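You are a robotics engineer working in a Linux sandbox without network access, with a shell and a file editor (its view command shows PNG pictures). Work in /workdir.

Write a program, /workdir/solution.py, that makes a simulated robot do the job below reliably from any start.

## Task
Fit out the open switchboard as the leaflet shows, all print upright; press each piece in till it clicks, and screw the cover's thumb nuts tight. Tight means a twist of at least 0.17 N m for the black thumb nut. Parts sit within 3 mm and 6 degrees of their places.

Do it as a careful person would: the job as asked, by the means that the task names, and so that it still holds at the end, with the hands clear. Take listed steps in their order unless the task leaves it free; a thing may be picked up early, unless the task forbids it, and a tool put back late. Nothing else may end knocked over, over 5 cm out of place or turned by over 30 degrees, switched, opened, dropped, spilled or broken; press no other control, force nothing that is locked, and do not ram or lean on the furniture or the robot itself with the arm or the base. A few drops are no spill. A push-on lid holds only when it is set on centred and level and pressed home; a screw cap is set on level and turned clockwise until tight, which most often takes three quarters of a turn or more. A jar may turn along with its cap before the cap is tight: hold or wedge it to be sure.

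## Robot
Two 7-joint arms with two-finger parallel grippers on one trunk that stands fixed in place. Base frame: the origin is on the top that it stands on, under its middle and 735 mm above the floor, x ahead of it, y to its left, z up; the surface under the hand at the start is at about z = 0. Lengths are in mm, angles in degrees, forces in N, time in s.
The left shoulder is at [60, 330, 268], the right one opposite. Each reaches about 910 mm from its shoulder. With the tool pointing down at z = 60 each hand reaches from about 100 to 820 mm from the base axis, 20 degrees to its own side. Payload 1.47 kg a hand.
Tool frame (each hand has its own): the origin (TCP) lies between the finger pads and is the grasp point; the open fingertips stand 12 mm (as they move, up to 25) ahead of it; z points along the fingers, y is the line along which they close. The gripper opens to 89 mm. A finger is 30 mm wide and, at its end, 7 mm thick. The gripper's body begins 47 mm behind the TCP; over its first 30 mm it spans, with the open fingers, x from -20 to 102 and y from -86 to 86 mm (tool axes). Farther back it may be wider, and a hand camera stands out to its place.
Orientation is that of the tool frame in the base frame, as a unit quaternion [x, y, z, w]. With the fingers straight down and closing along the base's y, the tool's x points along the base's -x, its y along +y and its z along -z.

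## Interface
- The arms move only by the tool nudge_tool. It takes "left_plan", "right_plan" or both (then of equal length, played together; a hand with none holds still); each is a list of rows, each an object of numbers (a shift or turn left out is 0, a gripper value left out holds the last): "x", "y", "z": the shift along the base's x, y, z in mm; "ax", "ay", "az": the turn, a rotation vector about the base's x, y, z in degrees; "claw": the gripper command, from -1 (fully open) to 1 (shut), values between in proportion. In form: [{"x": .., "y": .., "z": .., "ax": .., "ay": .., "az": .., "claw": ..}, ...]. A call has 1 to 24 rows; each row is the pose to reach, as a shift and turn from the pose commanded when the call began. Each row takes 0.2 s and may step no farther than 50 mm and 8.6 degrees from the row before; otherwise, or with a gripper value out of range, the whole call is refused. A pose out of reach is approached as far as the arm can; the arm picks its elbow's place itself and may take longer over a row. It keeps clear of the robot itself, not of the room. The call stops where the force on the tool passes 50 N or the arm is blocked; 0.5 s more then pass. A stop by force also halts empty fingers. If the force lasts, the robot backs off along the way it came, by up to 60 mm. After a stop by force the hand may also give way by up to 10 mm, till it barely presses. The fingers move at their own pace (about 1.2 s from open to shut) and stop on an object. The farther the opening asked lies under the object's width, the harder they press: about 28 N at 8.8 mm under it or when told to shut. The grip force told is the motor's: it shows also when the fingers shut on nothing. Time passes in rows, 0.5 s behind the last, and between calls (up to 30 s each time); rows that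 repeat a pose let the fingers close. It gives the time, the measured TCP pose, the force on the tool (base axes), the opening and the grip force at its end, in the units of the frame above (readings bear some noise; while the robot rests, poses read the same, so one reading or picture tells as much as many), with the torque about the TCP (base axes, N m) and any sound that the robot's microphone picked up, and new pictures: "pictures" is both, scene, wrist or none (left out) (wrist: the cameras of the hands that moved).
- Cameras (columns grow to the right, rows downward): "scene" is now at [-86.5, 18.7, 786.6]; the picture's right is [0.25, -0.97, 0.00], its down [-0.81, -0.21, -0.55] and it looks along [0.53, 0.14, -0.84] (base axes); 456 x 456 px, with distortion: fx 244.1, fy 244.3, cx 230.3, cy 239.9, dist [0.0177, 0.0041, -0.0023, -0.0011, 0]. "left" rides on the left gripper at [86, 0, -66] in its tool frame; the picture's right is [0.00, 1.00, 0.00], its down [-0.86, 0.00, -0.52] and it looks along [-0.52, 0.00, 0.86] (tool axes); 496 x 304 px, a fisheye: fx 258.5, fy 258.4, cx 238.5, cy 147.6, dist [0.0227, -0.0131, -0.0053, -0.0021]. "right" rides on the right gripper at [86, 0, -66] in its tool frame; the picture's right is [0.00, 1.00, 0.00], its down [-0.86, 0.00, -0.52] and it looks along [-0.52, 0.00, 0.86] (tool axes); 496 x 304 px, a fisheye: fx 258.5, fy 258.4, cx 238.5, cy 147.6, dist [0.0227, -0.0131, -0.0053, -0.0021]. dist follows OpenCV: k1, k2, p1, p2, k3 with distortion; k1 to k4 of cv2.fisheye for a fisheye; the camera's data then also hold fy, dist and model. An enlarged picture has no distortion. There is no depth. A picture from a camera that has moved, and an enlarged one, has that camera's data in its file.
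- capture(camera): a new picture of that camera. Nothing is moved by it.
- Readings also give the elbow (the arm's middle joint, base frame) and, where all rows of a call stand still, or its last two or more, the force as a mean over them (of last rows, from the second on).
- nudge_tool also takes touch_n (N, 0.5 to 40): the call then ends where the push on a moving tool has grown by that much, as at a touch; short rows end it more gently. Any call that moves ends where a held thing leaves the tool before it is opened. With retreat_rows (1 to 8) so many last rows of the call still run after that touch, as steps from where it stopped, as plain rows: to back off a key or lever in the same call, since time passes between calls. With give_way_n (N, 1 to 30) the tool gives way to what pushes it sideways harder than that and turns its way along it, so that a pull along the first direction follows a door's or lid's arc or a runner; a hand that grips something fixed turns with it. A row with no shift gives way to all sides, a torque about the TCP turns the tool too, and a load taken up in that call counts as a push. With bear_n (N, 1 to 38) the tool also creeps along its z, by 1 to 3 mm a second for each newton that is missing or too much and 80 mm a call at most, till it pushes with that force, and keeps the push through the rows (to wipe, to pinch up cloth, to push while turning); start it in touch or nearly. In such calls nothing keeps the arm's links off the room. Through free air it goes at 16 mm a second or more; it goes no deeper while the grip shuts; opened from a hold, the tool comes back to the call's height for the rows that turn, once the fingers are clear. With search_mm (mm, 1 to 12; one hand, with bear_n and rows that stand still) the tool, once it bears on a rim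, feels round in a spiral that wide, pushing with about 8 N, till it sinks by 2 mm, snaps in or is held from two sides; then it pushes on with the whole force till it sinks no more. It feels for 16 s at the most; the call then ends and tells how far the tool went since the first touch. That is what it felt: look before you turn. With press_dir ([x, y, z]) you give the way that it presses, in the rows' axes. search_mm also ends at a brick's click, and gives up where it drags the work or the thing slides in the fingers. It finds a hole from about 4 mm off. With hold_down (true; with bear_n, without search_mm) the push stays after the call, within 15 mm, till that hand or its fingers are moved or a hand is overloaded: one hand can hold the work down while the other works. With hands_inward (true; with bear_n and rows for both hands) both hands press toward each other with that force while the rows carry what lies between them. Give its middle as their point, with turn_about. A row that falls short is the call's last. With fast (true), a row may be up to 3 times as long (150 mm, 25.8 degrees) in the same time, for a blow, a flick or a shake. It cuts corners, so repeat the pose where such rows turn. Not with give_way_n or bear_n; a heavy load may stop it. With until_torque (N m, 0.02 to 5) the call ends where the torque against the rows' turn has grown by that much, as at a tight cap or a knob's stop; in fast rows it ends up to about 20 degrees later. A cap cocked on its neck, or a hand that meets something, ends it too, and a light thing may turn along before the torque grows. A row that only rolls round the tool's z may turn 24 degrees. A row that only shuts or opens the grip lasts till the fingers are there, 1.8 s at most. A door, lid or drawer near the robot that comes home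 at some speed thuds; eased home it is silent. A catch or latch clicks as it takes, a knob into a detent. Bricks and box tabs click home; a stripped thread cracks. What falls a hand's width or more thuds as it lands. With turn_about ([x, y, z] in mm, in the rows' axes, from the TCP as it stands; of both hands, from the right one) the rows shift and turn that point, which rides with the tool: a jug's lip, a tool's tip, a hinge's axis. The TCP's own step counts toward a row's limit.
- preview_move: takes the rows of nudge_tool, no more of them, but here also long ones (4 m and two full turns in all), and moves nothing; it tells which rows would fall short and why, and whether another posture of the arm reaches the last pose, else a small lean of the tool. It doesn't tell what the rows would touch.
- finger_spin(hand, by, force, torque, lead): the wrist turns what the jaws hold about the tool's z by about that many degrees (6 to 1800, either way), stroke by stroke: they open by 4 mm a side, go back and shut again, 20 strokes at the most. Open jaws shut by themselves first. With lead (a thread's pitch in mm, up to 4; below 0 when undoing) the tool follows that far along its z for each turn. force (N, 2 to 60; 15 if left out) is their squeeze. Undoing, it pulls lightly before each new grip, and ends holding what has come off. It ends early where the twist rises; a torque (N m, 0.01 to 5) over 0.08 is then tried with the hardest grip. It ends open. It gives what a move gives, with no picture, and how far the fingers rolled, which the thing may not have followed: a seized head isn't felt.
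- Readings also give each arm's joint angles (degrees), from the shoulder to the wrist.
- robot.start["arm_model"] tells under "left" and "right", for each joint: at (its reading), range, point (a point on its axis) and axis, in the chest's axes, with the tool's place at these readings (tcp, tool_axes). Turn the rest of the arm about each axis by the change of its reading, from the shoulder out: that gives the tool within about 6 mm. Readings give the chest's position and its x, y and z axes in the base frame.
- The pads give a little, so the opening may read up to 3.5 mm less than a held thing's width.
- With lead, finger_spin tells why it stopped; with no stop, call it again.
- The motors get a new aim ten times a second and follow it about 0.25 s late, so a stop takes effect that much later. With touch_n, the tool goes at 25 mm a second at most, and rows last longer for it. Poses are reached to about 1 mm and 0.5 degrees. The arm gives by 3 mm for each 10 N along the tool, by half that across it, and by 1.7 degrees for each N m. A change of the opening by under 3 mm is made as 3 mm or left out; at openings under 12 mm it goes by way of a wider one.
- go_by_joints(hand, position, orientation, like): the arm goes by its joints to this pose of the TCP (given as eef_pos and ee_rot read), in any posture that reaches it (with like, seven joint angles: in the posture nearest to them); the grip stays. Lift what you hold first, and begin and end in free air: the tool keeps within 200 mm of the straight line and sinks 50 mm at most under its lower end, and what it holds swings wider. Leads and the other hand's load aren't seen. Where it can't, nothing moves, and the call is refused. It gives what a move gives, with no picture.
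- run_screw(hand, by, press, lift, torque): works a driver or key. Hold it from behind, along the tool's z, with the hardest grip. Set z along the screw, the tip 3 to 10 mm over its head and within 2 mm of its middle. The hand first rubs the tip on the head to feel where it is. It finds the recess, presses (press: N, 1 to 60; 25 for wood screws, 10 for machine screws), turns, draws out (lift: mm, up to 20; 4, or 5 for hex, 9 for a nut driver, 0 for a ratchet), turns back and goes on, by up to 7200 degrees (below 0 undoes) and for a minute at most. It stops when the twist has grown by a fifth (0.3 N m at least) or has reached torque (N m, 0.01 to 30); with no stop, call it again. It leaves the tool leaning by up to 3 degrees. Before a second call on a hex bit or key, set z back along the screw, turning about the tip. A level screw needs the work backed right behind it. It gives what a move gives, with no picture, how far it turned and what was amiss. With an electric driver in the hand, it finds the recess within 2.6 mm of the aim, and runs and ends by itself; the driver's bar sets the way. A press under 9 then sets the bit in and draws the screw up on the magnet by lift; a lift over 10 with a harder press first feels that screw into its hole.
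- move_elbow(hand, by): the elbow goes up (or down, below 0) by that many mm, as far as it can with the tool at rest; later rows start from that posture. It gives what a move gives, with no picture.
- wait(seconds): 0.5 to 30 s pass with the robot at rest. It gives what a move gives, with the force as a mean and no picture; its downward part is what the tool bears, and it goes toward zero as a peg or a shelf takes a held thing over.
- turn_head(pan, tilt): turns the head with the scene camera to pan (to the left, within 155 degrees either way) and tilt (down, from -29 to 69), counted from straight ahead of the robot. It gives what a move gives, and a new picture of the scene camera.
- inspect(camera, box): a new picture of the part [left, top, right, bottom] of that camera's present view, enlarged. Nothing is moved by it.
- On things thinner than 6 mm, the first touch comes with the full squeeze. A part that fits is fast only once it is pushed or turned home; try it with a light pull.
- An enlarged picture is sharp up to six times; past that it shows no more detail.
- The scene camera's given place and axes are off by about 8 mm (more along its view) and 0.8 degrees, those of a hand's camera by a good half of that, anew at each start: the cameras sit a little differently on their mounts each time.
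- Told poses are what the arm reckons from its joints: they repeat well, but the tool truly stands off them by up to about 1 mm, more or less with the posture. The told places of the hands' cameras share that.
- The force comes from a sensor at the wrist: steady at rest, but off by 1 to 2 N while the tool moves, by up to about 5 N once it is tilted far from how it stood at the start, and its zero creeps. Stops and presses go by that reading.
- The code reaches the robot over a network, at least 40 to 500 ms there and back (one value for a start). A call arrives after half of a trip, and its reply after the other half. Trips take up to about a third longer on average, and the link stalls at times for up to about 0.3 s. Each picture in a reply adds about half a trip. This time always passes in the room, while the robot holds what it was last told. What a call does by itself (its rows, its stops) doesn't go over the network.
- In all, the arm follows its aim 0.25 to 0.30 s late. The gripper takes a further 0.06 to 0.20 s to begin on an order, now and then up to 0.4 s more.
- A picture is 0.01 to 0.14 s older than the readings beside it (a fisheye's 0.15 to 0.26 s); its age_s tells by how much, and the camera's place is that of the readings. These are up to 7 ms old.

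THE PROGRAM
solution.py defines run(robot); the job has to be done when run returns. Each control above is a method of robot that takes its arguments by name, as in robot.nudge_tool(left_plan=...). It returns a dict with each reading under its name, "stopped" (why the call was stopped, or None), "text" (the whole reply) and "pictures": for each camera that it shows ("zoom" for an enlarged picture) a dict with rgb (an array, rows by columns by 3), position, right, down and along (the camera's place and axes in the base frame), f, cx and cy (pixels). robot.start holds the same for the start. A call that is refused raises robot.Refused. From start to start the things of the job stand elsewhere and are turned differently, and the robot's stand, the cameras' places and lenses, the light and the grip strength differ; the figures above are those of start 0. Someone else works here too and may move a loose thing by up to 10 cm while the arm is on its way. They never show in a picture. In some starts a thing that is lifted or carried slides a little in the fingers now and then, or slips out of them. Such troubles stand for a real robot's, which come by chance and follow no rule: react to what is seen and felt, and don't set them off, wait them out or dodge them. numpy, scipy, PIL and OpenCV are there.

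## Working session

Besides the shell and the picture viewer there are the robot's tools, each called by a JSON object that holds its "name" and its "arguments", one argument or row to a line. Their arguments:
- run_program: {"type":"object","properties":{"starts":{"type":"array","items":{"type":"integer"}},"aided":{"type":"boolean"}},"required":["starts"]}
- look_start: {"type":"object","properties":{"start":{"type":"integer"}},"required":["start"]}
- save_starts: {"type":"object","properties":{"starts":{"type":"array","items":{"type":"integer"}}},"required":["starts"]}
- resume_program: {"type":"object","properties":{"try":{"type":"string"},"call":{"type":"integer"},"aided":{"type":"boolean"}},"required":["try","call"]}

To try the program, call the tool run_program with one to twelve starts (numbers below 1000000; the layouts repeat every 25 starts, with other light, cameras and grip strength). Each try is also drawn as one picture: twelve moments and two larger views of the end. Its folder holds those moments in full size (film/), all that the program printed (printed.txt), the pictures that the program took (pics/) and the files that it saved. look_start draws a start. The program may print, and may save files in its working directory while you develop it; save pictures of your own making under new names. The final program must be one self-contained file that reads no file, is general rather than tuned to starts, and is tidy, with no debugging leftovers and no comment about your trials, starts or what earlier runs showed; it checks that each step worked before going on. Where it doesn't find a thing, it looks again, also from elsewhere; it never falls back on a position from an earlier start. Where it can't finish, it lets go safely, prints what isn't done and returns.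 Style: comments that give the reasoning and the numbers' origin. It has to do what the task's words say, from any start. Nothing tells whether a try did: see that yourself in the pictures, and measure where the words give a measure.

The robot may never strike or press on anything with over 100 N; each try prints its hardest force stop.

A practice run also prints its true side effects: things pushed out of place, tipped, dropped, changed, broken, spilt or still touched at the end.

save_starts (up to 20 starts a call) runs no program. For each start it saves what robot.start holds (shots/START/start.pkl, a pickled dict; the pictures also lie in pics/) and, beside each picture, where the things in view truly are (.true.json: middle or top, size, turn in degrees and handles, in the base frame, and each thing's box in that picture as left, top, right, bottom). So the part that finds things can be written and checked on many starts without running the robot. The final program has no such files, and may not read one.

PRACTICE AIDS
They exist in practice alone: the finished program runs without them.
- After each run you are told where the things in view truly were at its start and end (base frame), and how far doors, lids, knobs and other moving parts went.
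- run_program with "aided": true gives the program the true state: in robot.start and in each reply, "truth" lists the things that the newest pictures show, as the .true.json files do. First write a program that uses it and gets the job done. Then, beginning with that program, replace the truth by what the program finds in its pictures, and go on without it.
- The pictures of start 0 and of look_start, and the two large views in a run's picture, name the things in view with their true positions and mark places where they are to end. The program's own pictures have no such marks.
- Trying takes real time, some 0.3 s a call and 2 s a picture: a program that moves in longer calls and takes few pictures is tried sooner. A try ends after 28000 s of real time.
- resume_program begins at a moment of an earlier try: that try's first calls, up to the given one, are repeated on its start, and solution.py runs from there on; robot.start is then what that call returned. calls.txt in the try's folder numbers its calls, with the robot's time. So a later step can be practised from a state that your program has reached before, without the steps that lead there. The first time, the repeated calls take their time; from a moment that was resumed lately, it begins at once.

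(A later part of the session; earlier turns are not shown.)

```bash
cd /workdir && cat src/5_arms.py src/6_holds.py
```

```text
# ---------------------------------------------------------------------------------------------
# The arms.
# ---------------------------------------------------------------------------------------------
WIDEST = 89  # the gripper's opening
CAMERA_AT, CAMERA_LEAN = np.array([86, 0, -66]), 31  # in the tool frame, looking back across it
# Postures to wait in (the first six joints).  The left arm's second one turns its shoulder's
# housing away from the pieces at its foot, with the hand held high.
PARKS = {"left": [(-20, -12, 0, 105, 0, 85), (30, -12, 0, 68, 0, 115)], "right": [(0, -38, 0, 130, 0, 85)]}
MIDDLE = 370, 20, 230  # open ground that both arms reach
ROOM = 8  # between balls, which are a little larger than the parts


def chain_of_balls(radius, *corners):
    middles = np.vstack([np.linspace(a, b, int(norm(b - a) / 45) + 2) for a, b in zip(corners, corners[1:])])
    return np.c_[middles, np.full(len(middles), radius)]


def apart(first, second):
    """The room between two sets of balls."""
    return (cdist(first[:, :3], second[:, :3]) - first[:, 3:] - second[:, 3]).min()


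HAND_BALLS = np.array([(0, 0, -125, 45), (0, -35, -70, 45), (0, 35, -70, 45), (0, -25, -5, 35), (0, 25, -5, 35),
                       (-30, 0, -100, 30), (50, 0, -80, 25), (88, 0, -80, 28)], float)
HEAD_POLE = np.vstack([chain_of_balls(60, 30 * Z, 90 * Z), chain_of_balls(35, 100 * Z, 750 * Z - 150 * X)])


class Trouble(Exception):
    """A step didn't work.  The hands are cleared and it is tried afresh."""


def pointing_down(at, yaw):
    """The tool pose with the fingers down and the camera looking towards this yaw."""
    return frame(at, Z * yaw) @ frame(turn=Y * 180)


def backed(pose, by):
    return pose @ frame(-Z * by)


def viewpoint(eye, target, yaw):
    """The tool pose that puts its camera at eye, with target 8 degrees above the picture's
    middle, since the fingers hide the lower part."""
    sight = unit(np.subtract(target, eye))
    lean = unit(np.cross(-Z, sight)) * np.degrees(np.arccos(-sight[2]))
    return frame(eye, lean) @ pointing_down((0, 0, 0), yaw) @ frame(turn=Y * (CAMERA_LEAN - 8)) @ frame(-CAMERA_AT)


class Arm:
    def __init__(self, rig, side):
        self.rig, self.side, self.camera = rig, side, Camera()
        self.piece = self.hold = None  # what it carries, and how
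        start = rig.robot.start
        model, chest = start["arm_model"][side], from_axes(start["chest position"], *start["chest axes"])
        self.points, self.axes = put(chest, model["point"]), unit(model["axis"] @ chest[:3, :3].T)
        self.at, self.tool = np.array(model["at"]), chest @ from_axes(model["tcp"], *model["tool_axes"])
        self.column = chain_of_balls(60, self.points[0] * [1, 1, 0], self.points[0])
        self.lens = start["pictures"][side]

    def reading(self, name):
        return np.array(self.rig.last[f"{self.side}_{name}"], float)

    @property
    def pose(self):
        return frame(self.reading("eef_pos"), Rotation.from_quat(self.reading("ee_rot")).as_rotvec(degrees=True))

    @property
    def angles(self):
        return self.reading("joint angles")

    @property
    def other(self):
        return self.rig.right if self.side == "left" else self.rig.left

    @property
    def body(self):
        return gripper(round(float(self.reading("opening")))), self.pose

    def chain(self, angles):
        """The tool's pose at these joint angles, and a point on each joint's axis and that axis."""
        turns = Rotation.from_rotvec(self.axes * (angles - self.at)[:, None], degrees=True).as_matrix()
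        pose, link, points, axes = np.eye(4), np.eye(4), [], []
        for point, axis, turn in zip(self.points, self.axes, turns):
            points.append(put(pose, point))
            axes.append(pose[:3, :3] @ axis)
            link[:3, :3], link[:3, 3] = turn, point - turn @ point
            pose = pose @ link
        return pose @ self.tool, np.array(points), np.array(axes)

    def posture(self, goal):
        """Joint angles for this pose with the elbow straight above the arm's line, or None.
        Left to itself the elbow wanders, till the shoulder's housing meets a leaflet."""
        x, y, _ = put(goal, -Z * 247) - self.points[0]  # 247 is from the wrist to the TCP
        angles = np.array([np.degrees(np.arctan2(y, x)) * self.axes[0, 2], 0, 0, 100, 0, 80, 0.])
        weights = np.repeat([1 / 400, 1], 3)
        for _ in range(25):
            pose, points, axes = self.chain(angles)
            turn = turn_between(pose, goal)
            if abs(turn @ pose[:3, 2]) > 30:
                angles[6] += turn @ axes[6]
                continue
            miss = np.r_[goal[:3, 3] - pose[:3, 3], np.radians(turn)] * weights
            if norm(miss) < 1e-3:
                break
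            moves = (np.c_[np.cross(axes, pose[:3, 3] - points), axes] * weights).T * [1, 1, 0, 1, 1, 1, 1]
            step = np.degrees(moves.T @ np.linalg.solve(moves @ moves.T + 1e-3 * np.eye(6), miss))
            angles += step * min(1, 30 / abs(step).max())
        else:
            return None
        angles = (angles + 180) % 360 - 180
        # The first two limits keep the shoulder off the leaflets behind the bench; the others
        # stay clear of the joints' ends and of a stretched elbow or wrist.
        low, high = np.array([[-70, -55, -1, 33, -120, 12, -170], [125, 110, 1, 168, 120, 165, 170]])
        return angles if ((angles > low) & (angles < high)).all() else None

    def balls(self, angles):
        """The arm as balls (x, y, z, radius), its hand last.  The joints' housings stand out
        sideways, and the two arms are mirror images."""
        pose, (_, shoulder, upper, elbow, _, wrist, flange), axes = self.chain(angles)
        axes = -self.axes[0, 2] * axes
        forearm = wrist + 215 * axes[4]
        return np.vstack([
            self.column,
            chain_of_balls(53, shoulder, shoulder - 72 * axes[1], (shoulder + 3 * upper) / 4, elbow,
                           elbow + 100 * axes[3], forearm + 100 * axes[3], forearm, (forearm + wrist) / 2),
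            chain_of_balls(45, (forearm + wrist) / 2, wrist + 70 * axes[5], wrist, put(pose, -Z * 265), flange),
            np.c_[put(pose, HAND_BALLS[:, :3]), HAND_BALLS[:, 3]]])

    def way(self, start, end):
        """The balls of the arm on a way by the joints, without those of its start."""
        return np.vstack([self.balls(angles) for angles in np.linspace(start, end, 8)[1:]])

    def parked(self):
        return [np.vstack([HEAD_POLE, self.balls(np.r_[park, 0])]) for park in PARKS[self.side]]

    def reaches(self, *goals, room=ROOM):
        """Whether the arm has postures for these poses that are clear of the robot's fixed parts
        and of the other arm in one of its parks."""
        balls = []
        for goal in goals:
            angles = self.posture(goal)
            if angles is None:
                return False
            balls.append(self.balls(angles))
            if apart(balls[-1][-len(HAND_BALLS):], self.column) < room:
                return False
        return any(apart(np.vstack(balls), parked) > room for parked in self.other.parked)

    def travel(self, goal, meeting=False):
        """A long way, by the joints; between two poses above the pieces it never dips.  The
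        robot doesn't keep the hands apart by itself, so the other arm is parked if it is in the
        way, and where that isn't enough this one goes by the open middle of the bench."""
        angles, other = self.posture(goal), self.other
        if angles is None:
            raise Trouble(f"the {self.side} hand can't reach {goal[:3, 3].round()}")
        middle = np.r_[self.posture(pointing_down(MIDDLE, 180))[:6], (self.angles[6] + angles[6]) / 2]
        parks, options = [np.r_[park, other.angles[6]] for park in PARKS[other.side]], []
        for stops in ([angles], [middle, angles]):
            # Each leg may be preceded by a move of the other arm.
            for waits in itertools.product([None] + parks * (not meeting), repeat=len(stops)):
                mine, theirs, room, moves = self.angles, other.angles, 50, []
                for wait, stop in zip(waits, stops):
                    if wait is not None:
                        room = min(room, apart(other.way(theirs, wait), self.balls(mine)))
                        moves.append((other, theirs := wait))
                    room = min(room, apart(self.way(mine, stop), np.vstack([HEAD_POLE, other.balls(theirs)])))
                    moves.append((self, mine := stop))
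                options.append((room - 8 * len(moves), room, moves))
            if meeting or max(option[1] for option in options) > 25:
                break
        _, room, moves = max(options, key=lambda option: option[0])
        if room < (-35 if meeting else 0):
            raise Trouble(f"the {self.side} arm has no clear way to {goal[:3, 3].round()}")
        for arm, stop in moves:
            arm.swing(stop, goal if stop is angles else arm.chain(stop)[0])

    def swing(self, angles, goal):
        try:
            self.rig.call("go_by_joints", hand=self.side, position=goal[:3, 3].tolist(), like=angles.tolist(),
                          orientation=Rotation.from_matrix(goal[:3, :3]).as_quat().tolist())
        except self.rig.robot.Refused as refusal:
            # A wide swing strays too far from the straight line; two halves don't.
            if abs(angles - self.angles).max() < 25:
                raise Trouble(str(refusal)) from None
            half = (angles + self.angles) / 2
            self.swing(half, self.chain(half)[0])
            self.swing(angles, goal)
        self.check_arrival(goal)

    def glide(self, *goals, pace=40, opening=None, **options):
        """Straight lines through the goals, with rows of at most pace mm; gives the reply."""
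        here = start = self.pose
        rows = []
        for goal in goals:
            ends = [np.r_[pose[:3, 3] - start[:3, 3], turn_between(start, pose)] for pose in (here, goal)]
            step = ends[1] - ends[0]
            count = int(max(norm(step[:3]) / pace, norm(step[3:]) / 8)) + 1
            rows += [dict(zip(("x", "y", "z", "ax", "ay", "az"), row.tolist()))
                     for row in np.linspace(*ends, count + 1)[1:]]
            here = goal
        if opening is not None:
            rows[0]["claw"] = claw(opening)
        return self.rig.call("nudge_tool", **{f"{self.side}_plan": rows}, **options)

    def move(self, *goals, **options):
        """A glide through free air."""
        self.glide(*goals, **options)
        self.check_arrival(goals[-1])

    def check_arrival(self, goal):
        self.check_grip()
        if norm(self.pose[:3, 3] - goal[:3, 3]) > 5:
            raise Trouble(f"the {self.side} hand stopped short: {self.rig.last['stopped']}")

    def check_grip(self):
        """The pads give, so a held thing reads up to 3.5 mm under its width."""
        if self.piece and self.reading("opening") < max(self.hold.width - 5, 1):
            piece, self.piece = self.piece, None
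            piece.pose = self.pose @ inv(self.hold.pose)
            self.rig.dropped.append(piece)
            raise Trouble(f"the {piece.kind} has left the fingers")

    def stand(self, rows=1, opening=None, **options):
        """Rows that stay in place, to work the fingers or to press."""
        row = {"z": 0.} if opening is None else {"claw": claw(opening)}
        return self.rig.call("nudge_tool", **{f"{self.side}_plan": [row] * rows}, **options)

    def look(self, target=None, half=110):
        """An enlarged view round the target.  The lens is near enough to an ideal fisheye
        (a pixel for each 1/f radian) to aim with."""
        middle = np.array([238, 110.])
        if target is not None:
            x, y, z = put(inv(self.pose @ frame(CAMERA_AT, -Y * CAMERA_LEAN)), target)
            middle = [self.lens["cx"], self.lens["cy"]] \
                + self.lens["f"] * np.arctan2(np.hypot(x, y), z) * unit(np.array([y, -x]))
        left, top = np.clip(middle - half, 0, np.array(self.lens["rgb"].shape[1::-1]) - 2 * half).astype(int).tolist()
        reply = self.rig.robot.inspect(camera=self.side, box=[left, top, left + 2 * half, top + 2 * half])
        return View(reply["pictures"]["zoom"], self.camera, [arm.body for arm in self.rig.arms])


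def claw(opening):
    return float(np.clip(1 - 2 * opening / WIDEST, -1, 1))


class Rig:
    """The robot with its last readings."""

    def __init__(self, robot):
        self.robot, self.last, self.dropped = robot, robot.start, []
        self.arms = self.left, self.right = Arm(self, "left"), Arm(self, "right")

    def call(self, name, **arguments):
        self.last = getattr(self.robot, name)(**arguments)
        return self.last
# ---------------------------------------------------------------------------------------------
# Ways to hold a piece.
# ---------------------------------------------------------------------------------------------
# pose is the tool's in the piece's frame; turn is the symmetry that makes it a fitting hold.
Hold = collections.namedtuple("Hold", "pose width merit turn", defaults=[None])

# The holds to fit a piece with, all from above and closing along y, the best first: width,
# place of the pads' middle and height of the fingertips.  The tips stay just above whatever is
# beside the piece in its seat.  The 30 mm pads are wider than a slot, so on narrow pieces they
# stand out on the side where the rail is still empty.
FITTING = {
    "bar": [(11, x, 0, 8) for x in (0, -10, 10)],
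    "plate": [(9, 0, 0, 10)] + [(4, x, 0, 27.5) for x in (0, -10, 10)],
    "switch": [(44.8, 1, 0, 45.5)],
    "base": [(45, 1, 0, 45.5)],
    "cartridge": [(38.8, 8, 0, 36)],
    "breaker": [(44.8, 8.5, 0, 45.5)],
    "cover": [(7, -62, -60, 5), (7, 62, 60, 5)],
    "nut": [(25, 0, 0, 3.5)],
    "blank": [(44.8, 8.5, 0, 11.5)],
}


def symmetries(kind):
    """The turns that leave a piece as it was."""
    if kind == "nut":
        return [frame(turn=Z * yaw) for yaw in range(0, 180, 30)]
    if kind.endswith(("switch", "breaker", "base", "cover")):
        return [np.eye(4)]
    axes = [0 * Z, Z] + [X, Y] * (kind == "entry plate")
    return [turned(np.eye(4), SHAPES[kind].centre, axis * 180) for axis in axes]


@functools.cache
def fitting_holds(kind):
    """The fitting holds for each way round that the piece is as good."""
    return [Hold(turn @ pointing_down((x, y, tip + fingertip(width)), yaw), width, .8 if rank else 1, turn)
            for rank, (width, x, y, tip) in enumerate(FITTING[kind.split()[-1]])
            for turn in symmetries(kind) for yaw in (0, 180)]


def upmost(pose):
    """The piece's own axis that points most nearly up."""
    axis = abs(pose[2, :3]).argmax()
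    return tuple(AXES[axis] * np.sign(pose[2, axis]))


@functools.cache
def carrying_holds(kind, up):
    """Holds on a piece that rests with this axis up, the best first: the pads on two opposite
    faces, near the middle, and never on a lever.  Leaning ones add reach."""
    solid, up = SHAPES[kind], np.array(up)
    local, normals, paint, area = solid.faces
    floor, height = (solid.skin @ up).min(), np.ptp(solid.skin @ up)
    tips = sorted({max(2., round(height - depth)) for depth in (14, 28, 50)})
    yaws = range(0, 360, 45 if kind == "nut" else 90)
    holds = []
    for yaw, lean, offset, tip in itertools.product(yaws, (0, -22, 22, -42, 42), range(-24, 25, 8), tips):
        closing = put(frame(turn=up * yaw), np.roll(up, 1))
        side = np.cross(closing, -up)
        corner = 15 * abs(np.sin(np.radians(lean)))  # a leaning pad's corner is lower than its middle
        at = solid.centre + offset * side + (floor + tip + corner - solid.centre @ up) * up
        pose = from_axes(at, side, closing, -up) @ frame(turn=Y * lean)
        x, y, z = put(inv(pose), local).T
        between = (abs(x) < 15) & (z < 0) & (z > -39)
        if not between.any():
            continue
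        low, high = y[between].min(), y[between].max()
        pads = [between & (abs(y - end) < .6) & (abs(normals @ closing) > .9) for end in (low, high)]
        grip = min(area[pad].sum() for pad in pads)
        if grip < 45 or high - low > WIDEST - 8 or (paint[pads[0] | pads[1]][:, None] != solid.paint[0]).mean() > .3:
            continue
        first, second = (np.average(local[pad], 0, area[pad]) for pad in pads)
        width = round(high - low, 1)
        pose = backed(pose @ frame(Y * (low + high) / 2), fingertip(width))
        if norm(np.cross(second - first, closing)) < 4 and clearance(pose, width + 3, solid.skin) > 1:
            askew = abs(((first + second) / 2 - solid.centre) @ side)
            holds.append(Hold(pose, width, min(grip / 300, 1) - askew / 25 - abs(offset) / 100 - abs(lean) / 60))
    return sorted(holds, key=lambda hold: -hold.merit)


def clearance(tool, opening, points):
    """How near the hand comes to the points on its way in along z; 20 at the most."""
    hand, points = gripper(round(min(opening, WIDEST)), 100), put(inv(tool), points)
    points = points[((points > hand.low - 20) & (points < hand.high + 20)).all(1)]
    return hand.distance(points).min(initial=20)


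def hands_apart(give, take):
    """The room between two hands on one piece, as the one comes and the other goes."""
    return min(clearance(moving.pose, moving.width + 12, put(still.pose, gripper(round(still.width)).skin))
               for moving, still in ((give, take), (take, give)))


def meetings(give, take):
    """Poses of the piece for a handover between the arms: the hands lean alike from either
    side, above anything on the top."""
    across, down = unit(take.pose[:3, 2] - give.pose[:3, 2]), take.pose[:3, 2] + give.pose[:3, 2]
    for down in [unit(down)] if norm(down) > .1 else [take.pose[:3, 0], -take.pose[:3, 0]]:
        between = from_axes(take.pose[:3, 3], np.cross(across, down), -across, -down)
        for at, yaw in itertools.product(((400, 60, 180), (350, 30, 200), (450, 80, 200)), (0, -20, 20)):
            yield frame(at, Z * yaw) @ inv(between)
```

```bash
cd /workdir && cat src/7_bench.py src/8_job.py
```

```text
# ---------------------------------------------------------------------------------------------
# What is where on the bench.
# ---------------------------------------------------------------------------------------------
def on_rail(slot, z=5.5):
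    """The rail has 14 slots of 18 mm, numbered from the left as in the leaflet."""
    return 18 * (slot - 7.5), 0, z


# The leaflet's steps 2 to 9: each piece and its seat in the box's frame.
STEPS = [("blue bar", (-85, 64.4, 25.3)), ("green bar", (85, 64.4, 25.3)),
         ("entry plate", (0, 91, 17.5)),
         ("main switch", on_rail(1.5)), ("leakage switch", on_rail(3.5)), ("surge base", on_rail(5.5)),
         ("cartridge", (-44.75, 0, 27.5)), ("cartridge", (-27.25, 0, 27.5)),
         *((f"{colour} breaker", on_rail(slot))
           for slot, colour in enumerate(("green", "green", "blue", "yellow", "blue", "yellow"), 7)),
         ("cover", (0, 0, BOX_TOP)),
         *(("nut", (*stud, BOX_TOP + 3)) for stud in STUDS),
         ("blank", on_rail(13, BOX_TOP - 5)), ("blank", on_rail(14, BOX_TOP - 5))]

# Views that cover the bench at least twice over, from differing sides: eye, target and yaw, in
# a frame along the bench, which runs at 45 degrees past the left shoulder.
ALONG_BENCH = frame(turn=Z * 45)
SURVEY = {
    "left": [((830, -50, 420), (930, -110), -45), ((830, -80, 440), (640, -100), -110),
             ((760, -230, 450), (760, -230), -190), ((640, 30, 440), (620, -120), -200),
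             ((620, -100, 450), (620, -100), 135), ((560, -260, 450), (560, -230), 135),
             ((370, -270, 450), (350, -220), 135), ((400, -110, 450), (380, -30), 135)],
    "right": [((180, -290, 440), (200, -220), 0), ((190, -130, 440), (230, -10), 0),
              ((370, -160, 400), (620, -100), 30), ((450, -250, 430), (620, -100), -30)],
}
SURE = .08  # the lead from which a piece's kind and way round count as settled


class Bench:
    def __init__(self, rig):
        self.rig, self.box, self.fitted, self.loose = rig, None, [], []
        self.slices = self.strange = None

    def things(self, near, *but):
        """The known (solid, pose) things that may be in the way of a hand at this point."""
        things = [(BOX, self.box)] + [piece.body for piece in self.fitted + self.loose if piece not in but]
        return [(solid, pose) for solid, pose in things
                if norm((put(pose, solid.centre) - near)[:2]) < solid.radius + 170]

    def points(self, near, *but):
        return np.vstack([np.zeros((0, 3))] + [put(pose, solid.skin) for solid, pose in self.things(near, *but)])

    def missing(self):
        known = self.fitted + self.loose + [arm.piece for arm in self.rig.arms if arm.piece]
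        return list((collections.Counter(kind for kind, _ in STEPS)
                     - collections.Counter(piece.kind for piece in known)).elements())

    def survey(self):
        views = []
        for arm in self.rig.arms:
            own = []
            for eye, target, yaw in SURVEY[arm.side]:
                arm.travel(viewpoint(put(ALONG_BENCH, eye), put(ALONG_BENCH, (*target, 0)), yaw))
                own.append(arm.look())
            if arm.camera.white is None:
                arm.camera.balance(own)
            views += own
        if self.box is None:
            self.find_box(views)
        self.check(views)
        self.search(views, BENCH_MIDDLE, BENCH_RADIUS)
        self.map_out(views)

    def find_box(self, views):
        """Nearer views of the box are added till both cameras are calibrated on it."""
        box = calibrate(views)
        if box is None:
            raise Trouble("the switchboard isn't in sight")
        views = list(views)
        for arm in reversed(self.rig.arms):
            for pose in itertools.islice(self.viewpoints(arm, box[:3, 3], 330, 20), 3):
                arm.travel(pose)
                views.append(arm.look(box[:3, 3], half=130))
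        self.box = calibrate(views)
        if self.box is None or not all(arm.camera.calibrated for arm in self.rig.arms):
            self.box = None
            raise Trouble("the views of the switchboard don't agree")

    def viewpoints(self, arm, target, distance, lean, bearings=(180, 300, 60, 240, 0, 120)):
        """Poses in reach that look down at the target from these sides, leaning more if need be."""
        for lean, bearing in itertools.product((lean, lean + 20), bearings):
            eye = put(frame(target, Z * bearing) @ frame(turn=Y * lean), Z * distance)
            for yaw in (180, 120, 240):
                pose = viewpoint(eye, target, bearing + yaw)
                if arm.reaches(pose, room=40) and (self.strange is None or clearance(pose, WIDEST, self.strange) > 5):
                    yield pose
                    break

    def check(self, views):
        """Fits the loose pieces to new views, and forgets those that aren't there."""
        for piece in list(self.loose):
            others = self.things(piece.centre, piece)
            if colour_votes(views, *piece.body, others)[0][:METAL].sum() < 150:
                continue  # too little of it is in sight
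            pose, edges = settle(views, *piece.body, others)
            if edges > .4 and colour_share(views, piece.solid, pose, others) > .5:
                piece.pose = pose
            else:
                self.loose.remove(piece)

    def search(self, views, middle, radius, rare=False):
        """The cover comes first: it is large, and its parts look like other white pieces."""
        for first in (True, False):
            wanted = [kind for kind in self.missing() if (kind == "cover") == first]
            if wanted:
                known = [(BOX, self.box)] + [piece.body for piece in self.fitted + self.loose]
                self.loose += find(views, wanted, known, middle, radius, rare)

    def map_out(self, views):
        """Whatever is large and neither bare top nor known may be a leaflet, which leans back by
        half its height.  So such parts get points that rise at that slope from their border."""
        self.slices = slices = Slices(views, BENCH_MIDDLE, BENCH_RADIUS)
        self.top = slices.bare | slices.grown(
            slices.tops([(BOX, self.box)] + [piece.body for piece in self.fitted + self.loose]) > 0, 20)
        large = slices.grown(~slices.grown(self.top, 40), 40)
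        depth = cv2.distanceTransform(np.uint8(large), cv2.DIST_L2, 5)[::3, ::3] * slices.CELL
        rows, columns = np.nonzero((depth > 0) & (depth < 130))
        self.strange = np.c_[slices.corner + 3 * slices.CELL * np.c_[columns, rows], 20 + 2 * depth[rows, columns]]

    def look_from(self, poses, target, half=110):
        views = []
        for arm, pose in poses:
            arm.travel(pose)
            views.append(arm.look(target, half))
        return views

    def make_sure(self, piece):
        """Labels and windows show only from the piece's own ends, so it is looked at from there."""
        ends = [piece.pose[:2, axis] * side for axis in ((1, 2) if piece.kind == "surge base" else (2, 1))
                for side in (1, -1) if abs(piece.pose[2, axis]) < .5]
        views = []
        for x, y in ends:
            if piece.lead > SURE:
                break
            bearing = np.degrees(np.arctan2(y, x))
            poses = ((arm, pose) for arm in reversed(self.rig.arms)
                     for pose in self.viewpoints(arm, piece.centre, 380, 35, (bearing, bearing - 35, bearing + 35)))
            views += self.look_from(itertools.islice(poses, 1), piece.centre, 50)
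            seen, edges = identify(views, piece.kind, piece.pose, self.things(piece.centre, piece))
            if edges > .45:
                piece.become(seen)
# ---------------------------------------------------------------------------------------------
# Choosing how to get a piece into the left hand.
# ---------------------------------------------------------------------------------------------
ABOVE_ALL = 110  # the tallest pieces stand 80 high; fingers and loads travel above this
Grasp = collections.namedtuple("Grasp", "score arm piece hold opening")


def hover(tool, opening):
    """The pose, back along the tool's z, from which it comes down on a piece."""
    tip = put(tool, Z * fingertip(opening))[2]
    return backed(tool, max(ABOVE_ALL - tip, 50) / -tool[2, 2])


def raised(solid, pose, height=ABOVE_ALL - 10):
    """The shift that lifts the thing's lowest point to this height."""
    return frame(Z * max(height - put(pose, solid.skin)[:, 2].min(), 0))


class Planner:
    def __init__(self, bench):
        self.bench, self.rig, self.failed = bench, bench.rig, []

    def rate(self, arm, piece, hold, points):
        """The grasp with this hold, or None if the arm can't reach it or the hand has no room."""
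        tool = piece.pose @ hold.pose
        if not arm.reaches(tool, hover(tool, hold.width), raised(*piece.body) @ tool):
            return None
        shut = clearance(tool, hold.width, points)
        if shut < 1:
            return None
        # A wide opening forgives more; a narrow one fits between neighbours.
        room, opening = max((min(clearance(tool, opening, points), (opening - hold.width) / 2), opening)
                            for opening in (min(hold.width + gap, WIDEST) for gap in (7, 14)))
        if room < 1:
            return None
        score = hold.merit + min(room, 5) / 5 - (clearance(tool, opening, self.bench.strange) < 3) \
            - sum(norm(tool[:3, 3] - other[:3, 3]) < 12 and norm(turn_between(tool, other)) < 15
                  for other in self.failed)
        return Grasp(score, arm, piece, hold, opening)

    def best(self, arm, piece, holds, suits, but=()):
        """The best grasp among the holds that suit what is to follow, or None."""
        best, points = None, self.bench.points(piece.centre, piece, *but)
        for hold in holds:
            if best and best.score > hold.merit + .8:
                break  # the holds come best first, and room adds 1 at the most
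            grasp = self.rate(arm, piece, hold, points)
            if grasp and (not best or grasp.score > best.score) and suits(hold):
                best = grasp
        return best

    def seats(self, kind, seat, hold):
        """Whether the left arm can bring this hold to the seat."""
        tool = seat @ inv(hold.turn) @ hold.pose
        return self.rig.left.reaches(tool, raised(SHAPES[kind], seat) @ tool)

    def handover(self, piece, give, seat):
        """The left hand's hold and the piece's pose for taking it from the right one, or None."""
        left, right = self.rig.arms
        takes = [(hands_apart(give, take), take) for take in fitting_holds(piece.kind)
                 if take.pose[:3, 2] @ give.pose[:3, 2] < .5 and self.seats(piece.kind, seat, take)]
        for room, take in sorted(takes, key=lambda option: -min(option[0], 6) / 6 - option[1].merit):
            for pose in meetings(give, take) if room > 2 else ():
                if all(arm.reaches(pose @ hold.pose, backed(pose @ hold.pose, 90))
                       for arm, hold in ((left, take), (right, give))):
                    return take, pose
        return None

    def to_fit(self, piece, seat, but=()):
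        """A grasp by the left hand to fit the piece with, else one by the right to hand it over."""
        left, right = self.rig.arms
        upright = [hold for hold in fitting_holds(piece.kind) if (piece.pose @ hold.pose)[2, 2] < -.8]
        if upright:
            return self.best(left, piece, upright, lambda hold: self.seats(piece.kind, seat, hold), but)
        return self.best(right, piece, carrying_holds(piece.kind, upmost(piece.pose)),
                         lambda hold: self.handover(piece, hold, seat), but)

    def to_carry(self, piece, but=()):
        holds = carrying_holds(piece.kind, upmost(piece.pose))
        grasps = [self.best(arm, piece, holds, lambda hold: True, but) for arm in self.rig.arms]
        return max(filter(None, grasps), key=lambda grasp: grasp.score, default=None)

    def free_place(self, arm, piece, hold, seat=None, away_from=None):
        """A pose on the open top where the arm can set the piece down as it rested before, and
        from where it can be fitted at the seat."""
        bench, slices = self.bench, self.bench.slices
        taken = slices.tops([(BOX, bench.box)] + [other.body for other in bench.loose if other is not piece]) > 0
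        room = cv2.distanceTransform(np.uint8(bench.top & ~taken), cv2.DIST_L2, 5)[::10, ::10] * slices.CELL
        rows, columns = np.nonzero(room > piece.solid.radius + 10)
        spots = np.c_[slices.corner + 10 * slices.CELL * np.c_[columns, rows], np.zeros(len(rows))]
        # Both arms reach the ground straight ahead of the robot best.
        merit = np.minimum(room[rows, columns], 90) - norm(spots - (380, 40, 0), axis=1) / 5
        rest = standing(piece.solid, piece.up)
        for spot in spots[np.argsort(-merit)[:60]]:
            if away_from is not None and norm((spot - away_from)[:2]) < 130:
                continue
            for yaw in range(0, 360, 60):
                there = Piece(piece.kind, frame(spot, Z * yaw) @ rest)
                down = self.rate(arm, there, hold, bench.points(spot, piece))
                if down and down.score > hold.merit + .6:
                    again = seat is None or self.to_fit(there, seat, [piece])
                    if again is True or again and again.score > .6:
                        return there.pose
        return None


# ---------------------------------------------------------------------------------------------
# The work.
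# ---------------------------------------------------------------------------------------------
TOUCH = 8  # the readings wander by 2 N while the tool moves
IN_HAND = 4, .5, 4, 1, 5, 1  # the pads centre a piece and square it to their faces


class Job:
    def __init__(self, robot):
        self.rig = Rig(robot)
        self.bench = Bench(self.rig)
        self.planner = Planner(self.bench)

    def pick(self, grasp):
        """Takes the piece, unless a look from above shows that things have changed."""
        _, arm, piece, hold, opening = grasp
        planned = piece.pose @ hold.pose
        arm.travel(hover(planned, opening))
        arm.stand(opening=opening)
        view = arm.look(piece.centre)
        self.bench.check([view])
        if piece not in self.bench.loose:
            return
        tool = piece.pose @ hold.pose
        if norm(tool[:3, 3] - planned[:3, 3]) > 6 or norm(turn_between(tool, planned)) > 8:
            return
        self.planner.failed.append(tool)
        arm.move(hover(tool, opening), tool, touch_n=TOUCH)
        self.grip(arm, piece, hold)
        self.bench.loose.remove(piece)
        piece.up = upmost(piece.pose)
        arm.move(raised(*piece.body) @ tool)
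        self.planner.failed.pop()

    def grip(self, arm, piece, hold):
        arm.stand(opening=0)
        if not -4.5 < arm.reading("opening") - hold.width < 2:
            raise Trouble(f"the fingers stopped at {arm.reading('opening')} on the {piece.kind}")
        arm.piece, arm.hold = piece, hold

    def let_go(self, arm, back):
        arm.piece = None
        arm.stand(opening=arm.hold.width + 9)
        arm.move(backed(arm.pose, back))

    def hand_over(self, seat):
        left, right = self.rig.arms
        piece = right.piece
        take, pose = self.planner.handover(piece, right.hold, seat)
        right.travel(pose @ right.hold.pose)
        left.travel(backed(pose @ take.pose, 90), meeting=True)
        left.stand(opening=take.width + 12)
        pose, edges = fit([left.look(put(pose, piece.solid.centre), 70)], piece.solid, right.pose @ inv(right.hold.pose),
                          loose=(3, 2, 3, 1, 4, 1), axes=right.pose)
        tool = pose @ take.pose
        left.move(backed(tool, 60), tool, touch_n=TOUCH)
        self.grip(left, piece, take)
        self.let_go(right, 90)

    def put_down(self, arm, pose):
        piece, tool = arm.piece, pose @ arm.hold.pose
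        arm.travel(raised(piece.solid, pose) @ tool)
        arm.glide(frame(-Z * 3) @ tool, touch_n=3)
        piece.pose = arm.pose @ inv(arm.hold.pose)
        self.bench.loose.append(piece)
        self.let_go(arm, norm(hover(tool, 0)[:3, 3] - tool[:3, 3]))

    def fetch(self, kind, seat):
        """Ends with a piece of this kind in the left hand, held as it is fitted."""
        bench, planner, (left, right) = self.bench, self.planner, self.rig.arms
        for _ in range(8):
            pieces = [piece for piece in bench.loose if piece.kind == kind]
            if not pieces:
                bench.survey()
                continue
            for piece in pieces:
                bench.make_sure(piece)
            grasps = [planner.to_fit(piece, seat) for piece in pieces if piece.kind == kind]
            if any(grasps):
                self.pick(max(filter(None, grasps), key=lambda grasp: grasp.score))
                if right.piece:
                    self.hand_over(seat)
                if left.piece:
                    return
                continue
            grasps = [planner.to_carry(piece) for piece in pieces]
            if any(grasps):
                grasp = max(filter(None, grasps), key=lambda grasp: grasp.score)
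                grasp.piece.up = upmost(grasp.piece.pose)
                place = planner.free_place(grasp.arm, grasp.piece, grasp.hold, seat)
                self.pick(grasp)
                if grasp.arm.piece:
                    self.put_down(grasp.arm, place)
        raise Trouble(f"no way to take the {kind}")

    def insert(self, seat):
        arm, bench = self.rig.left, self.bench
        piece = arm.piece
        hold = inv(arm.hold.turn) @ arm.hold.pose
        arm.travel(raised(piece.solid, seat) @ seat @ hold)
        view = arm.look(put(seat, Z * 50), 130)
        held, edges = fit([view], piece.solid, arm.pose @ inv(hold), loose=IN_HAND, axes=arm.pose)
        box, box_edges = fit([view], BOX, bench.box, [(piece.solid, held)] + [p.body for p in bench.fitted],
                             loose=(1.5, 1.5, .4, .05, .05, .2), reaches=(2.5, 1.5))
        seat = box @ inv(bench.box) @ seat
        tool = seat @ inv(held) @ arm.pose
        aside = frame(seat[:3, 0] * 3 * piece.kind.endswith(("switch", "breaker", "base")))
        entry = frame(Z * ENTRY[piece.kind.split()[-1]])
        arm.move(raised(piece.solid, seat) @ aside @ tool, entry @ aside @ tool, entry @ tool, touch_n=TOUCH)
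        arm.look(put(seat, Z * 20), 80)
        arm.glide(frame(-Z * 2) @ tool, touch_n=5)
        if piece.kind == "nut":
            arm.stand(5, bear_n=3, give_way_n=2)
            for _ in range(3):
                r = self.rig.call("finger_spin", hand="left", by=720, force=20, torque=.22, lead=1)
                print(r["text"][:300], r["text"][-300:])
                if r["stopped"]: break
        else:
          for force in (10, 20, 30, 36):
            if arm.stand(8, bear_n=force, give_way_n=2).get("heard"): break
          arm.stand(8, bear_n=1, give_way_n=1)
        piece.pose = seat
        bench.fitted.append(piece)
        self.let_go(arm, 70)
        view = arm.look(put(seat, Z * 20), 80)
        fit([view], piece.solid, seat, bench.things(piece.centre, piece), loose=(3, 3, 3, 3, 3, 3))


ENTRY = {"bar": 12, "plate": 40, "switch": 12, "base": 12, "breaker": 12, "cartridge": 40, "cover": 35, "nut": 16, "blank": 38}


def run(robot):
    job = Job(robot)
    job.bench.survey()
    for kind, at in STEPS:
        seat = job.bench.box @ frame(at)
        job.fetch(kind, seat)
        job.insert(seat)
```

```bash
cd /workdir && cat src/3_vision.py
```

```text
# ---------------------------------------------------------------------------------------------
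# Pictures: colours, edges, and fitting a shape to them.
# ---------------------------------------------------------------------------------------------
# Each colour from glare through full light to deep shade, as measured on the pieces: (log
# brightness, log red/green, log blue/green) against the picture's white.
SHADES = {
    WOOD: [(-.21, .1, -.11), (-.33, .15, -.19), (-.53, .2, -.26), (-.98, .22, -.3), (-1.4, .23, -.3)],
    WHITE: [(.11, -.01, .01), (.01, 0, 0), (-.23, .02, -.03), (-.4, .06, -.08), (-.63, .09, -.11)],
    DARK: [(-.45, .01, -.01), (-.8, .03, -.03), (-1.26, .07, -.07), (-1.9, .06, -.05)],
    ORANGE: [(-.11, .26, -.09), (-.26, .39, -.2), (-.37, .47, -.31), (-.83, .55, -.51), (-1.2, .68, -.87)],
    RED: [(-.13, .27, -.01), (-.35, .43, -.05), (-.51, .65, -.1), (-.94, .74, -.22), (-1.2, .82, -.25)],
    YELLOW: [(-.06, .08, -.16), (-.15, .14, -.28), (-.25, .18, -.4), (-.36, .2, -.53), (-.75, .26, -.82)],
    GREEN: [(-.18, -.12, -.09), (-.46, -.26, -.23), (-.61, -.4, -.32), (-.73, -.48, -.38), (-1.3, -.42, -.43)],
    BLUE: [(-.24, -.04, .07), (-.4, -.15, .19), (-.5, -.25, .27), (-.83, -.35, .33), (-1.4, -.22, .2)],
    KHAKI: [(.01, .01, -.07), (-.14, .03, -.11), (-.28, .04, -.16), (-.57, .07, -.25)],
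    RUST: [(-.75, .16, -.05), (-1, .22, -.08), (-1.3, .28, -.13)],  # the scrap tray
}
LOOK_LOW, LOOK_STEP, LOOK_COUNT = np.array([[-2.2, -.8, -1.2], [.08, .015, .015], [32, 128, 128]], np.float32)


@functools.cache
def colour_table():
    """How well each colour suits (0 to 255) a grid of looks."""
    looks = np.indices(LOOK_COUNT.astype(int), np.float32).reshape(3, -1).T * LOOK_STEP + LOOK_LOW
    table = np.zeros((len(looks), len(COLOURS)), np.float32)
    for colour, knots in SHADES.items():
        shades = np.vstack([np.linspace(a, b, 4) for a, b in zip(knots, knots[1:])]).astype(np.float32)
        for shade in shades:
            # The hue scatters more in the shade, where grain tells, and in strong colours.
            scatter = .018 + .025 * max(-shade[0], 0) + .06 * norm(shade[1:])
            off = (((looks - shade) / np.float32([.15, scatter, scatter])) ** 2).sum(1)
            table[:, colour] = np.maximum(table[:, colour], (1 + off / 8) ** -5.5 / scatter)  # Student's t
    table /= table.max(1, keepdims=True)  # so a look that two colours share counts for both
    table[:, METAL] = .5  # it mirrors whatever is near, so it speaks neither for nor against
    return (table * 255).astype(np.uint8).reshape(*LOOK_COUNT.astype(int), -1)


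class Camera:
    """A hand camera: how it truly sits against its told place, and its colour cast."""

    def __init__(self):
        self.error, self.calibrated, self.white = np.eye(4), False, None

    def balance(self, views):
        """The white pieces are the bluest things on the wooden top."""
        pixels = np.vstack([view.rgb[::4, ::4].reshape(-1, 3) for view in views]).astype(float)
        low, high = np.percentile(pixels[:, 2], (90, 98))
        self.white = pixels[(pixels[:, 2] >= low) & (pixels[:, 2] <= high)].mean(0)


class View:
    """An enlarged picture (these have no distortion) and the hands that may stand in it."""

    def __init__(self, picture, camera, hands):
        self.rgb, self.camera, self.hands = picture["rgb"], camera, hands
        u, _, vt = np.linalg.svd(np.column_stack([picture[k] for k in ("right", "down", "along")]))
        self.told = from_axes(picture["position"], *(u @ vt).T)
        self.f, self.centre = picture["f"], np.array([picture["cx"], picture["cy"]])
        self.size = np.array(self.rgb.shape[1::-1])

    @property
    def pose(self):
        return self.told @ self.camera.error

    def project(self, points):
        """Pixels of base-frame points, and the millimetres that a pixel spans there."""
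        q = put(inv(self.pose), points)
        scale = np.maximum(q[:, 2], 1) / self.f
        return q[:, :2] / scale[:, None] + self.centre, scale

    def rays(self, pixels):
        return unit(np.c_[(pixels - self.centre) / self.f, np.ones(len(pixels))]) @ self.pose[:3, :3].T

    def takes_in(self, centre, radius):
        """Whether any of this ball is in the picture."""
        pixels, scale = self.project([centre])
        return (abs(pixels - self.size / 2) < self.size / 2 + radius / scale).all()

    def colours(self):
        smooth = cv2.GaussianBlur(self.rgb.astype(np.float32), (0, 0), 1)
        looks = np.log((smooth / np.float32(self.camera.white) + .03) / 1.03) \
            @ np.float32([[1 / 3, 1, 0], [1 / 3, -1, -1], [1 / 3, 0, 1]])
        cells = np.clip(np.rint((looks - LOOK_LOW) / LOOK_STEP), 0, LOOK_COUNT - 1).astype(int)
        return colour_table()[cells[..., 0], cells[..., 1], cells[..., 2]]

    def slopes(self):
        """Gradients across and down; the root evens out their size in light and shade."""
        smooth = cv2.GaussianBlur(np.sqrt(self.rgb.astype(np.float32) * 255), (0, 0), 1)
        return [cv2.Sobel(smooth, -1, *d, scale=1 / 8) for d in ((1, 0), (0, 1))]

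    def lines(self):
        """How clear an edge there is (0 to 255) along each of six level directions."""
        middle = self.pose[:3, 3] + 300 * self.pose[:3, 2]
        ways = [[np.cos(a), np.sin(a), 0] for a in np.arange(6) * np.pi / 6]
        (gx, gy), lines = self.slopes, []
        for tx, ty in np.float32(unit(self.project(middle + ways)[0] - self.centre)):
            strength = norm(gy * tx - gx * ty, axis=2) - 2 * norm(gx * tx + gy * ty, axis=2)
            lines.append(cv2.dilate(np.uint8(np.clip(strength - 1, 0, 2.5) * 102), np.ones((3, 3))))
        return lines

    def open_sky(self):
        """255 where no hand stands in the picture."""
        rows, columns = np.indices(self.size[::-1] // 8) * 8 + 4
        rays = self.rays(np.c_[columns.ravel(), rows.ravel()])
        free = self.sees(self.pose[:3, 3] + rays * 200, []).reshape(rows.shape)
        free = cv2.erode(free.astype(np.uint8) * 255, np.ones((3, 3)))
        return cv2.resize(free, tuple(self.size), interpolation=cv2.INTER_NEAREST)

    def sees(self, points, things):
        """Which base-frame points are in the picture and behind no hand and none of things."""
        pixels, _ = self.project(points)
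        seen = ((pixels > 3) & (pixels < self.size - 4)).all(1)
        eye = self.pose[:3, 3]
        for solid, pose in things + self.hands:
            rays, to = unit(points - eye), put(pose, solid.centre) - eye
            near = seen & (to @ to - (rays @ to) ** 2 < solid.radius ** 2)
            if near.any():
                back = inv(pose)
                seen[near] = ~solid.hides(put(back, points[near]), put(back, eye))
        return seen


def edge_clues(view, solid, pose, others, reach):
    """For each edge point in sight: how the picture's edge moves with a shift and a turn of the
    solid about its centre, and where within reach (mm) the picture has edges, and how clear."""
    local, n, m, ridge = solid.edges
    eye = view.pose[:3, 3]
    sight = unit(put(inv(pose), eye) - local)
    points, along = put(pose, local), np.cross(n, m)
    # An edge seen nearly end on has no direction in the picture.
    use = (~ridge | (np.maximum((sight * n).sum(1), (sight * m).sum(1)) > 0)) \
        & (abs((sight * along).sum(1)) < .97)
    use[use] = view.sees(points[use], [(solid, pose)] + others)
    if use.sum() < 8:
        return None
    points, along = points[use], along[use] @ pose[:3, :3].T
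    across = unit(np.cross(along, points - eye))
    pixels, scale = view.project(points)
    step = view.project(points + across)[0] - pixels
    tangent = unit(view.project(points + along)[0] - pixels)
    offsets = np.linspace(-reach, reach, int(np.clip(2.5 * reach / scale.mean(), 9, 41)))
    where = (pixels[:, None] + offsets[:, None] * step[:, None]).astype(np.float32)
    gx, gy = (cv2.remap(g, where, None, cv2.INTER_CUBIC) for g in view.slopes)
    tx, ty = tangent.T[:, :, None, None].astype(np.float32)
    strength = norm(gy * tx - gx * ty, axis=2) - norm(gx * tx + gy * ty, axis=2)
    a, b, c = strength[:, :-2], strength[:, 1:-1], strength[:, 2:]
    found = offsets[1:-1] + (offsets[1] - offsets[0]) * (a - c) / np.minimum(a - 2 * b + c, -1e-6) / 2
    clarity = np.where((b > a) & (b >= c), np.clip((b - 1) / 8, 0, 1), 0)  # grain stays under 1
    best = np.argsort(-clarity, 1)[:, :5]
    lever = np.radians(np.cross(points - put(pose, solid.centre), across))
    return (np.c_[across, lever], np.take_along_axis(np.clip(found, -reach, reach), best, 1),
            np.take_along_axis(clarity, best, 1), scale)


def fit(views, solid, pose, others=(), loose=(5, 5, 5, 5, 5, 5), axes=np.eye(4), reaches=(5, 2.5, 1.5)):
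    """The pose near the given one at which the solid's edges lie on the pictures' edges, and
    the share of its edges that then do.  loose is how far it is expected to be off, as a shift
    along and a turn about the given axes."""
    centre = put(pose, solid.centre)
    views = [view for view in views if view.takes_in(centre, solid.radius)]
    # The arm's told pose is off by some 0.1 degrees with its posture, so each of several views
    # may see the solid shifted by that much.  These shifts follow the pose's six unknowns.
    drifts = [.002 * norm(view.pose[:3, 3] - centre) if len(views) > 1 else .01 for view in views]
    prior = np.diag(np.r_[loose, np.repeat(drifts, 3)] ** -2.)
    basis = np.kron(np.eye(2), axes[:3, :3])
    prior[:6, :6] = basis @ prior[:6, :6] @ basis.T
    total, share = np.zeros(len(prior)), 0.
    for reach in reaches:
        clues = []
        for k, view in enumerate(views):
            own = slice(6 + 3 * k, 9 + 3 * k)
            clue = edge_clues(view, solid, frame(total[own]) @ pose, list(others), reach)
            if clue:
                moves = np.zeros((len(clue[0]), len(total)))
                moves[:, :6], moves[:, own] = clue[0], clue[0][:, :3]
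                clues.append((moves, *clue[1:]))
        if not clues:
            return pose, 0.
        moves, found, clarity, scale = map(np.concatenate, zip(*clues))
        change = np.zeros(len(total))
        # Every edge in reach pulls, weighted by how near it is, and that nearness is asked for
        # more and more strictly; so a wrong first match doesn't stick.
        for spread in np.geomspace(reach / 2, reach / 5, 8):
            spread = np.maximum(spread, .7 * scale)[:, None]
            match = clarity * np.exp(-((found - (moves @ change)[:, None]) / spread) ** 2 / 2)
            weight = match / (match.sum(1, keepdims=True) + .1) / spread ** 2
            weight *= .2  # neighbouring points share their errors: five count as one
            change = np.linalg.solve(moves.T @ (moves * weight.sum(1)[:, None]) + prior,
                                     moves.T @ (weight * found).sum(1) - prior @ total)
        total += change
        pose = frame(change[:3]) @ turned(pose, put(pose, solid.centre), change[3:6])
        miss = (found - (moves @ change)[:, None]) / np.maximum(.5, .8 * scale)[:, None]
        share = (np.minimum(3 * clarity, 1) * np.exp(-miss ** 2 / 2)).max(1).mean()
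    return pose, share


def colour_votes(views, solid, pose, others=()):
    """For each colour: the area in sight (mm2, summed over the views) that should have it, and
    how much of that does."""
    local, normals, paint, area = solid.faces
    points = put(pose, local)
    due, met = np.zeros((2, len(COLOURS)))
    for view in views:
        facing = (unit(put(inv(pose), view.pose[:3, 3]) - local) * normals).sum(1)
        use = facing > .1
        use[use] = view.sees(points[use], [(solid, pose)] + list(others))
        column, row = np.rint(view.project(points[use])[0]).astype(int).T
        shown = area[use] * facing[use]
        due += np.bincount(paint[use], shown, len(COLOURS))
        met += np.bincount(paint[use], shown * view.colours[row, column, paint[use]] / 255, len(COLOURS))
    return due, met


class Slices:
    """Level cuts through the room: how far all the views agree that a spot has a colour.  A top
    face shows sharply in the cut at its own height and is blurred in all others."""
    CELL = 2.0

    def __init__(self, views, middle, radius):
        self.views, self.cuts = views, {}
        self.corner = np.array(middle[:2]) - radius
        self.count = int(2 * radius / self.CELL)

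    def cells(self, points):
        """Rows and columns of base-frame points; those outside go to the border."""
        cells = np.rint((points[..., :2] - self.corner) / self.CELL).astype(int)
        return tuple(np.moveaxis(np.clip(cells, 0, self.count - 1), -1, 0)[::-1])

    def lay(self, view, image, height):
        """An image of this view laid on the level plane, and where the view shows that plane."""
        plane = np.array([[self.CELL, 0, self.corner[0]], [0, self.CELL, self.corner[1]],
                          [0, 0, height], [0, 0, 1]])
        lens = np.array([[view.f, 0, view.centre[0]], [0, view.f, view.centre[1]], [0, 0, 1]])
        laid, seen = cv2.split(cv2.warpPerspective(
            cv2.merge([image, view.open_sky]), lens @ inv(view.pose)[:3] @ plane,
            (self.count, self.count), flags=cv2.INTER_LINEAR | cv2.WARP_INVERSE_MAP))
        return laid * (seen == 255), seen == 255

    def cut(self, height, colour):
        key = 3 * round(height / 3), colour
        if key not in self.cuts:
            chance, seen = map(np.array, zip(*(self.lay(view, view.colours[..., colour], key[0])
                                               for view in self.views)))
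            mean = chance.sum(0, np.float32) / np.maximum(seen.sum(0, np.uint8), 1)
            least = np.where(seen, chance, 255).min(0)
            self.cuts[key] = np.where(seen.any(0), (mean + least) / 510, np.float32(.49))
        return self.cuts[key]

    def line_cuts(self, height):
        key = 3 * round(height / 3), "lines"
        if key not in self.cuts:
            self.cuts[key] = np.zeros((6, self.count, self.count), np.float32)
            for k, cut in enumerate(self.cuts[key]):
                clear, seen = map(np.array, zip(*(self.lay(view, view.lines[k], key[0]) for view in self.views)))
                cut += clear.sum(0, np.float32) / np.maximum(seen.sum(0, np.uint8), 1) / 255
        return self.cuts[key]

    def bare(self):
        """Where some view sees the wooden top."""
        wood = np.max([self.lay(view, view.colours[..., WOOD], 0)[0] for view in self.views], 0)
        _, labels, stats, _ = cv2.connectedComponentsWithStats(np.uint8(wood > 200), connectivity=4)
        return (wood > 200) & (stats[labels, cv2.CC_STAT_AREA] > 400)  # not specks, such as rust

    def grown(self, cells, radius):
        """The cells within this distance of the given ones."""
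        return cv2.distanceTransform(np.uint8(~cells), cv2.DIST_L2, 5) * self.CELL <= radius

    def tops(self, things):
        """The height of the known things over each cell."""
        tops = np.zeros((self.count, self.count), np.float32)
        for solid, pose in things:
            points = put(pose, solid.skin)
            np.maximum.at(tops, self.cells(points), points[:, 2])
        return cv2.morphologyEx(tops, cv2.MORPH_CLOSE, np.ones((3, 3)))

    def search(self, solid, rest, within):
        """Scores and poses, made from rest by a turn about z and a level shift, where the solid's
        top faces have their colours and edges, and a rim around them has other colours."""
        pattern = top_pattern(solid, rest)
        anchor, _, colour, _ = pattern[0]
        yaws = np.radians(np.arange(0, 360, min(6, 250 / solid.radius)))
        cells = np.flatnonzero((self.cut(anchor[2], colour) > (.5 if colour == WHITE else .1)) & within)
        cell, yaw = (a.ravel().astype(np.int32) for a in np.meshgrid(cells, np.arange(len(yaws))))
        score = np.zeros(len(cell), np.float32)
        for k, (spot, sign, colour, way) in enumerate(pattern):
            shift = complex(*(spot - anchor)[:2]) * np.exp(1j * yaws) / self.CELL
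            shift = np.rint(shift.imag) * self.count + np.rint(shift.real)
            if colour is None:
                cut = self.line_cuts(spot[2])
                shift += np.rint((way + yaws) * 6 / np.pi) % 6 * self.count ** 2
            else:
                cut = self.cut(spot[2], colour)
            score += sign * cut.take(cell + shift.astype(np.int32)[yaw], mode="clip")
            if k % 18 == 17:  # drop the hopeless early; a perfect match scores 2 for each 3 spots
                keep = score > .2 * (k - 8)
                cell, yaw, score = cell[keep], yaw[keep], score[keep]
        score *= 1.5 / len(pattern)
        facing = np.exp(1j * yaws[yaw])
        origin = complex(*self.corner) + self.CELL * (cell % self.count + 1j * (cell // self.count)) \
            - facing * complex(*anchor[:2])
        middle = origin + facing * complex(*put(rest, solid.centre)[:2])
        poses, hits = [], np.zeros(len(score))
        while score.max(initial=0) > 0:
            k = score.argmax()
            poses.append((score[k], frame([origin[k].real, origin[k].imag, 0], Z * np.degrees(yaws[yaw[k]])) @ rest))
            near = abs(middle - middle[k]) < max(solid.radius / 2, 15)
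            hits += near
            score[near & (abs(facing - facing[k]) < .7) | (hits > 1)] = 0  # two turns for one place
        return poses


def top_pattern(solid, rest, count=48):
    """What shows of a resting solid from above, as (spot, sign, colour, direction), by turns: a
    spot just under a top face, one just outside of it, and one on an edge."""
    local, normals, paint, area = solid.faces
    back = inv(rest)
    eye = put(back, [0, 0, 1e5])
    up = (normals @ rest[2, :3] > .8) & ~solid.hides(local, eye) & (paint != METAL)
    spots, paint, area = put(rest, local[up]), paint[up], area[up]
    rim = np.vstack([spots + (2.5 + solid.step / 2) * way for way in (X, Y, -X, -Y)])
    outside = (solid.distance(put(back, rim - Z)) > 2) & ~solid.hides(put(back, rim), eye)
    rim, rim_paint = rim[outside], np.tile(paint, 4)[outside]
    # A thin top is easily missed, while a spot a little deeper is covered from all sides.
    blocks = solid.block_at(local[up] - .02 * normals[up])
    spots[:, 2] -= np.minimum(solid.half[blocks] @ abs(rest[2, :3]), 3)
    local, n, m, _ = solid.edges
    along = np.cross(n, m) @ rest[:3, :3].T
    level = (abs(along[:, 2]) < .1) & (np.maximum(n @ rest[2, :3], m @ rest[2, :3]) > .8) & ~solid.hides(local, eye)
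    edges, ways = put(rest, local[level]), np.arctan2(along[level, 1], along[level, 0])
    # A small patch of colour says more than its area.
    shares = np.bincount(paint, area, len(COLOURS)) ** .4
    dice = np.random.default_rng(0)
    inner, outer = (dice.choice(len(p), count, p=p / p.sum()) for p in (
        shares[c] / np.bincount(c)[c] for c in (paint, rim_paint)))
    # The first spot anchors the search: it is the one nearest to the middle.
    inner = np.roll(inner, -int(norm((spots[inner] - put(rest, solid.centre))[:, :2], axis=1).argmin()))
    return [entry for i, o, e in zip(inner, outer, dice.choice(len(edges), count)) for entry in (
        (spots[i], 1, paint[i], None), (rim[o], -1, rim_paint[o], None), (edges[e], 1, None, ways[e]))]
```

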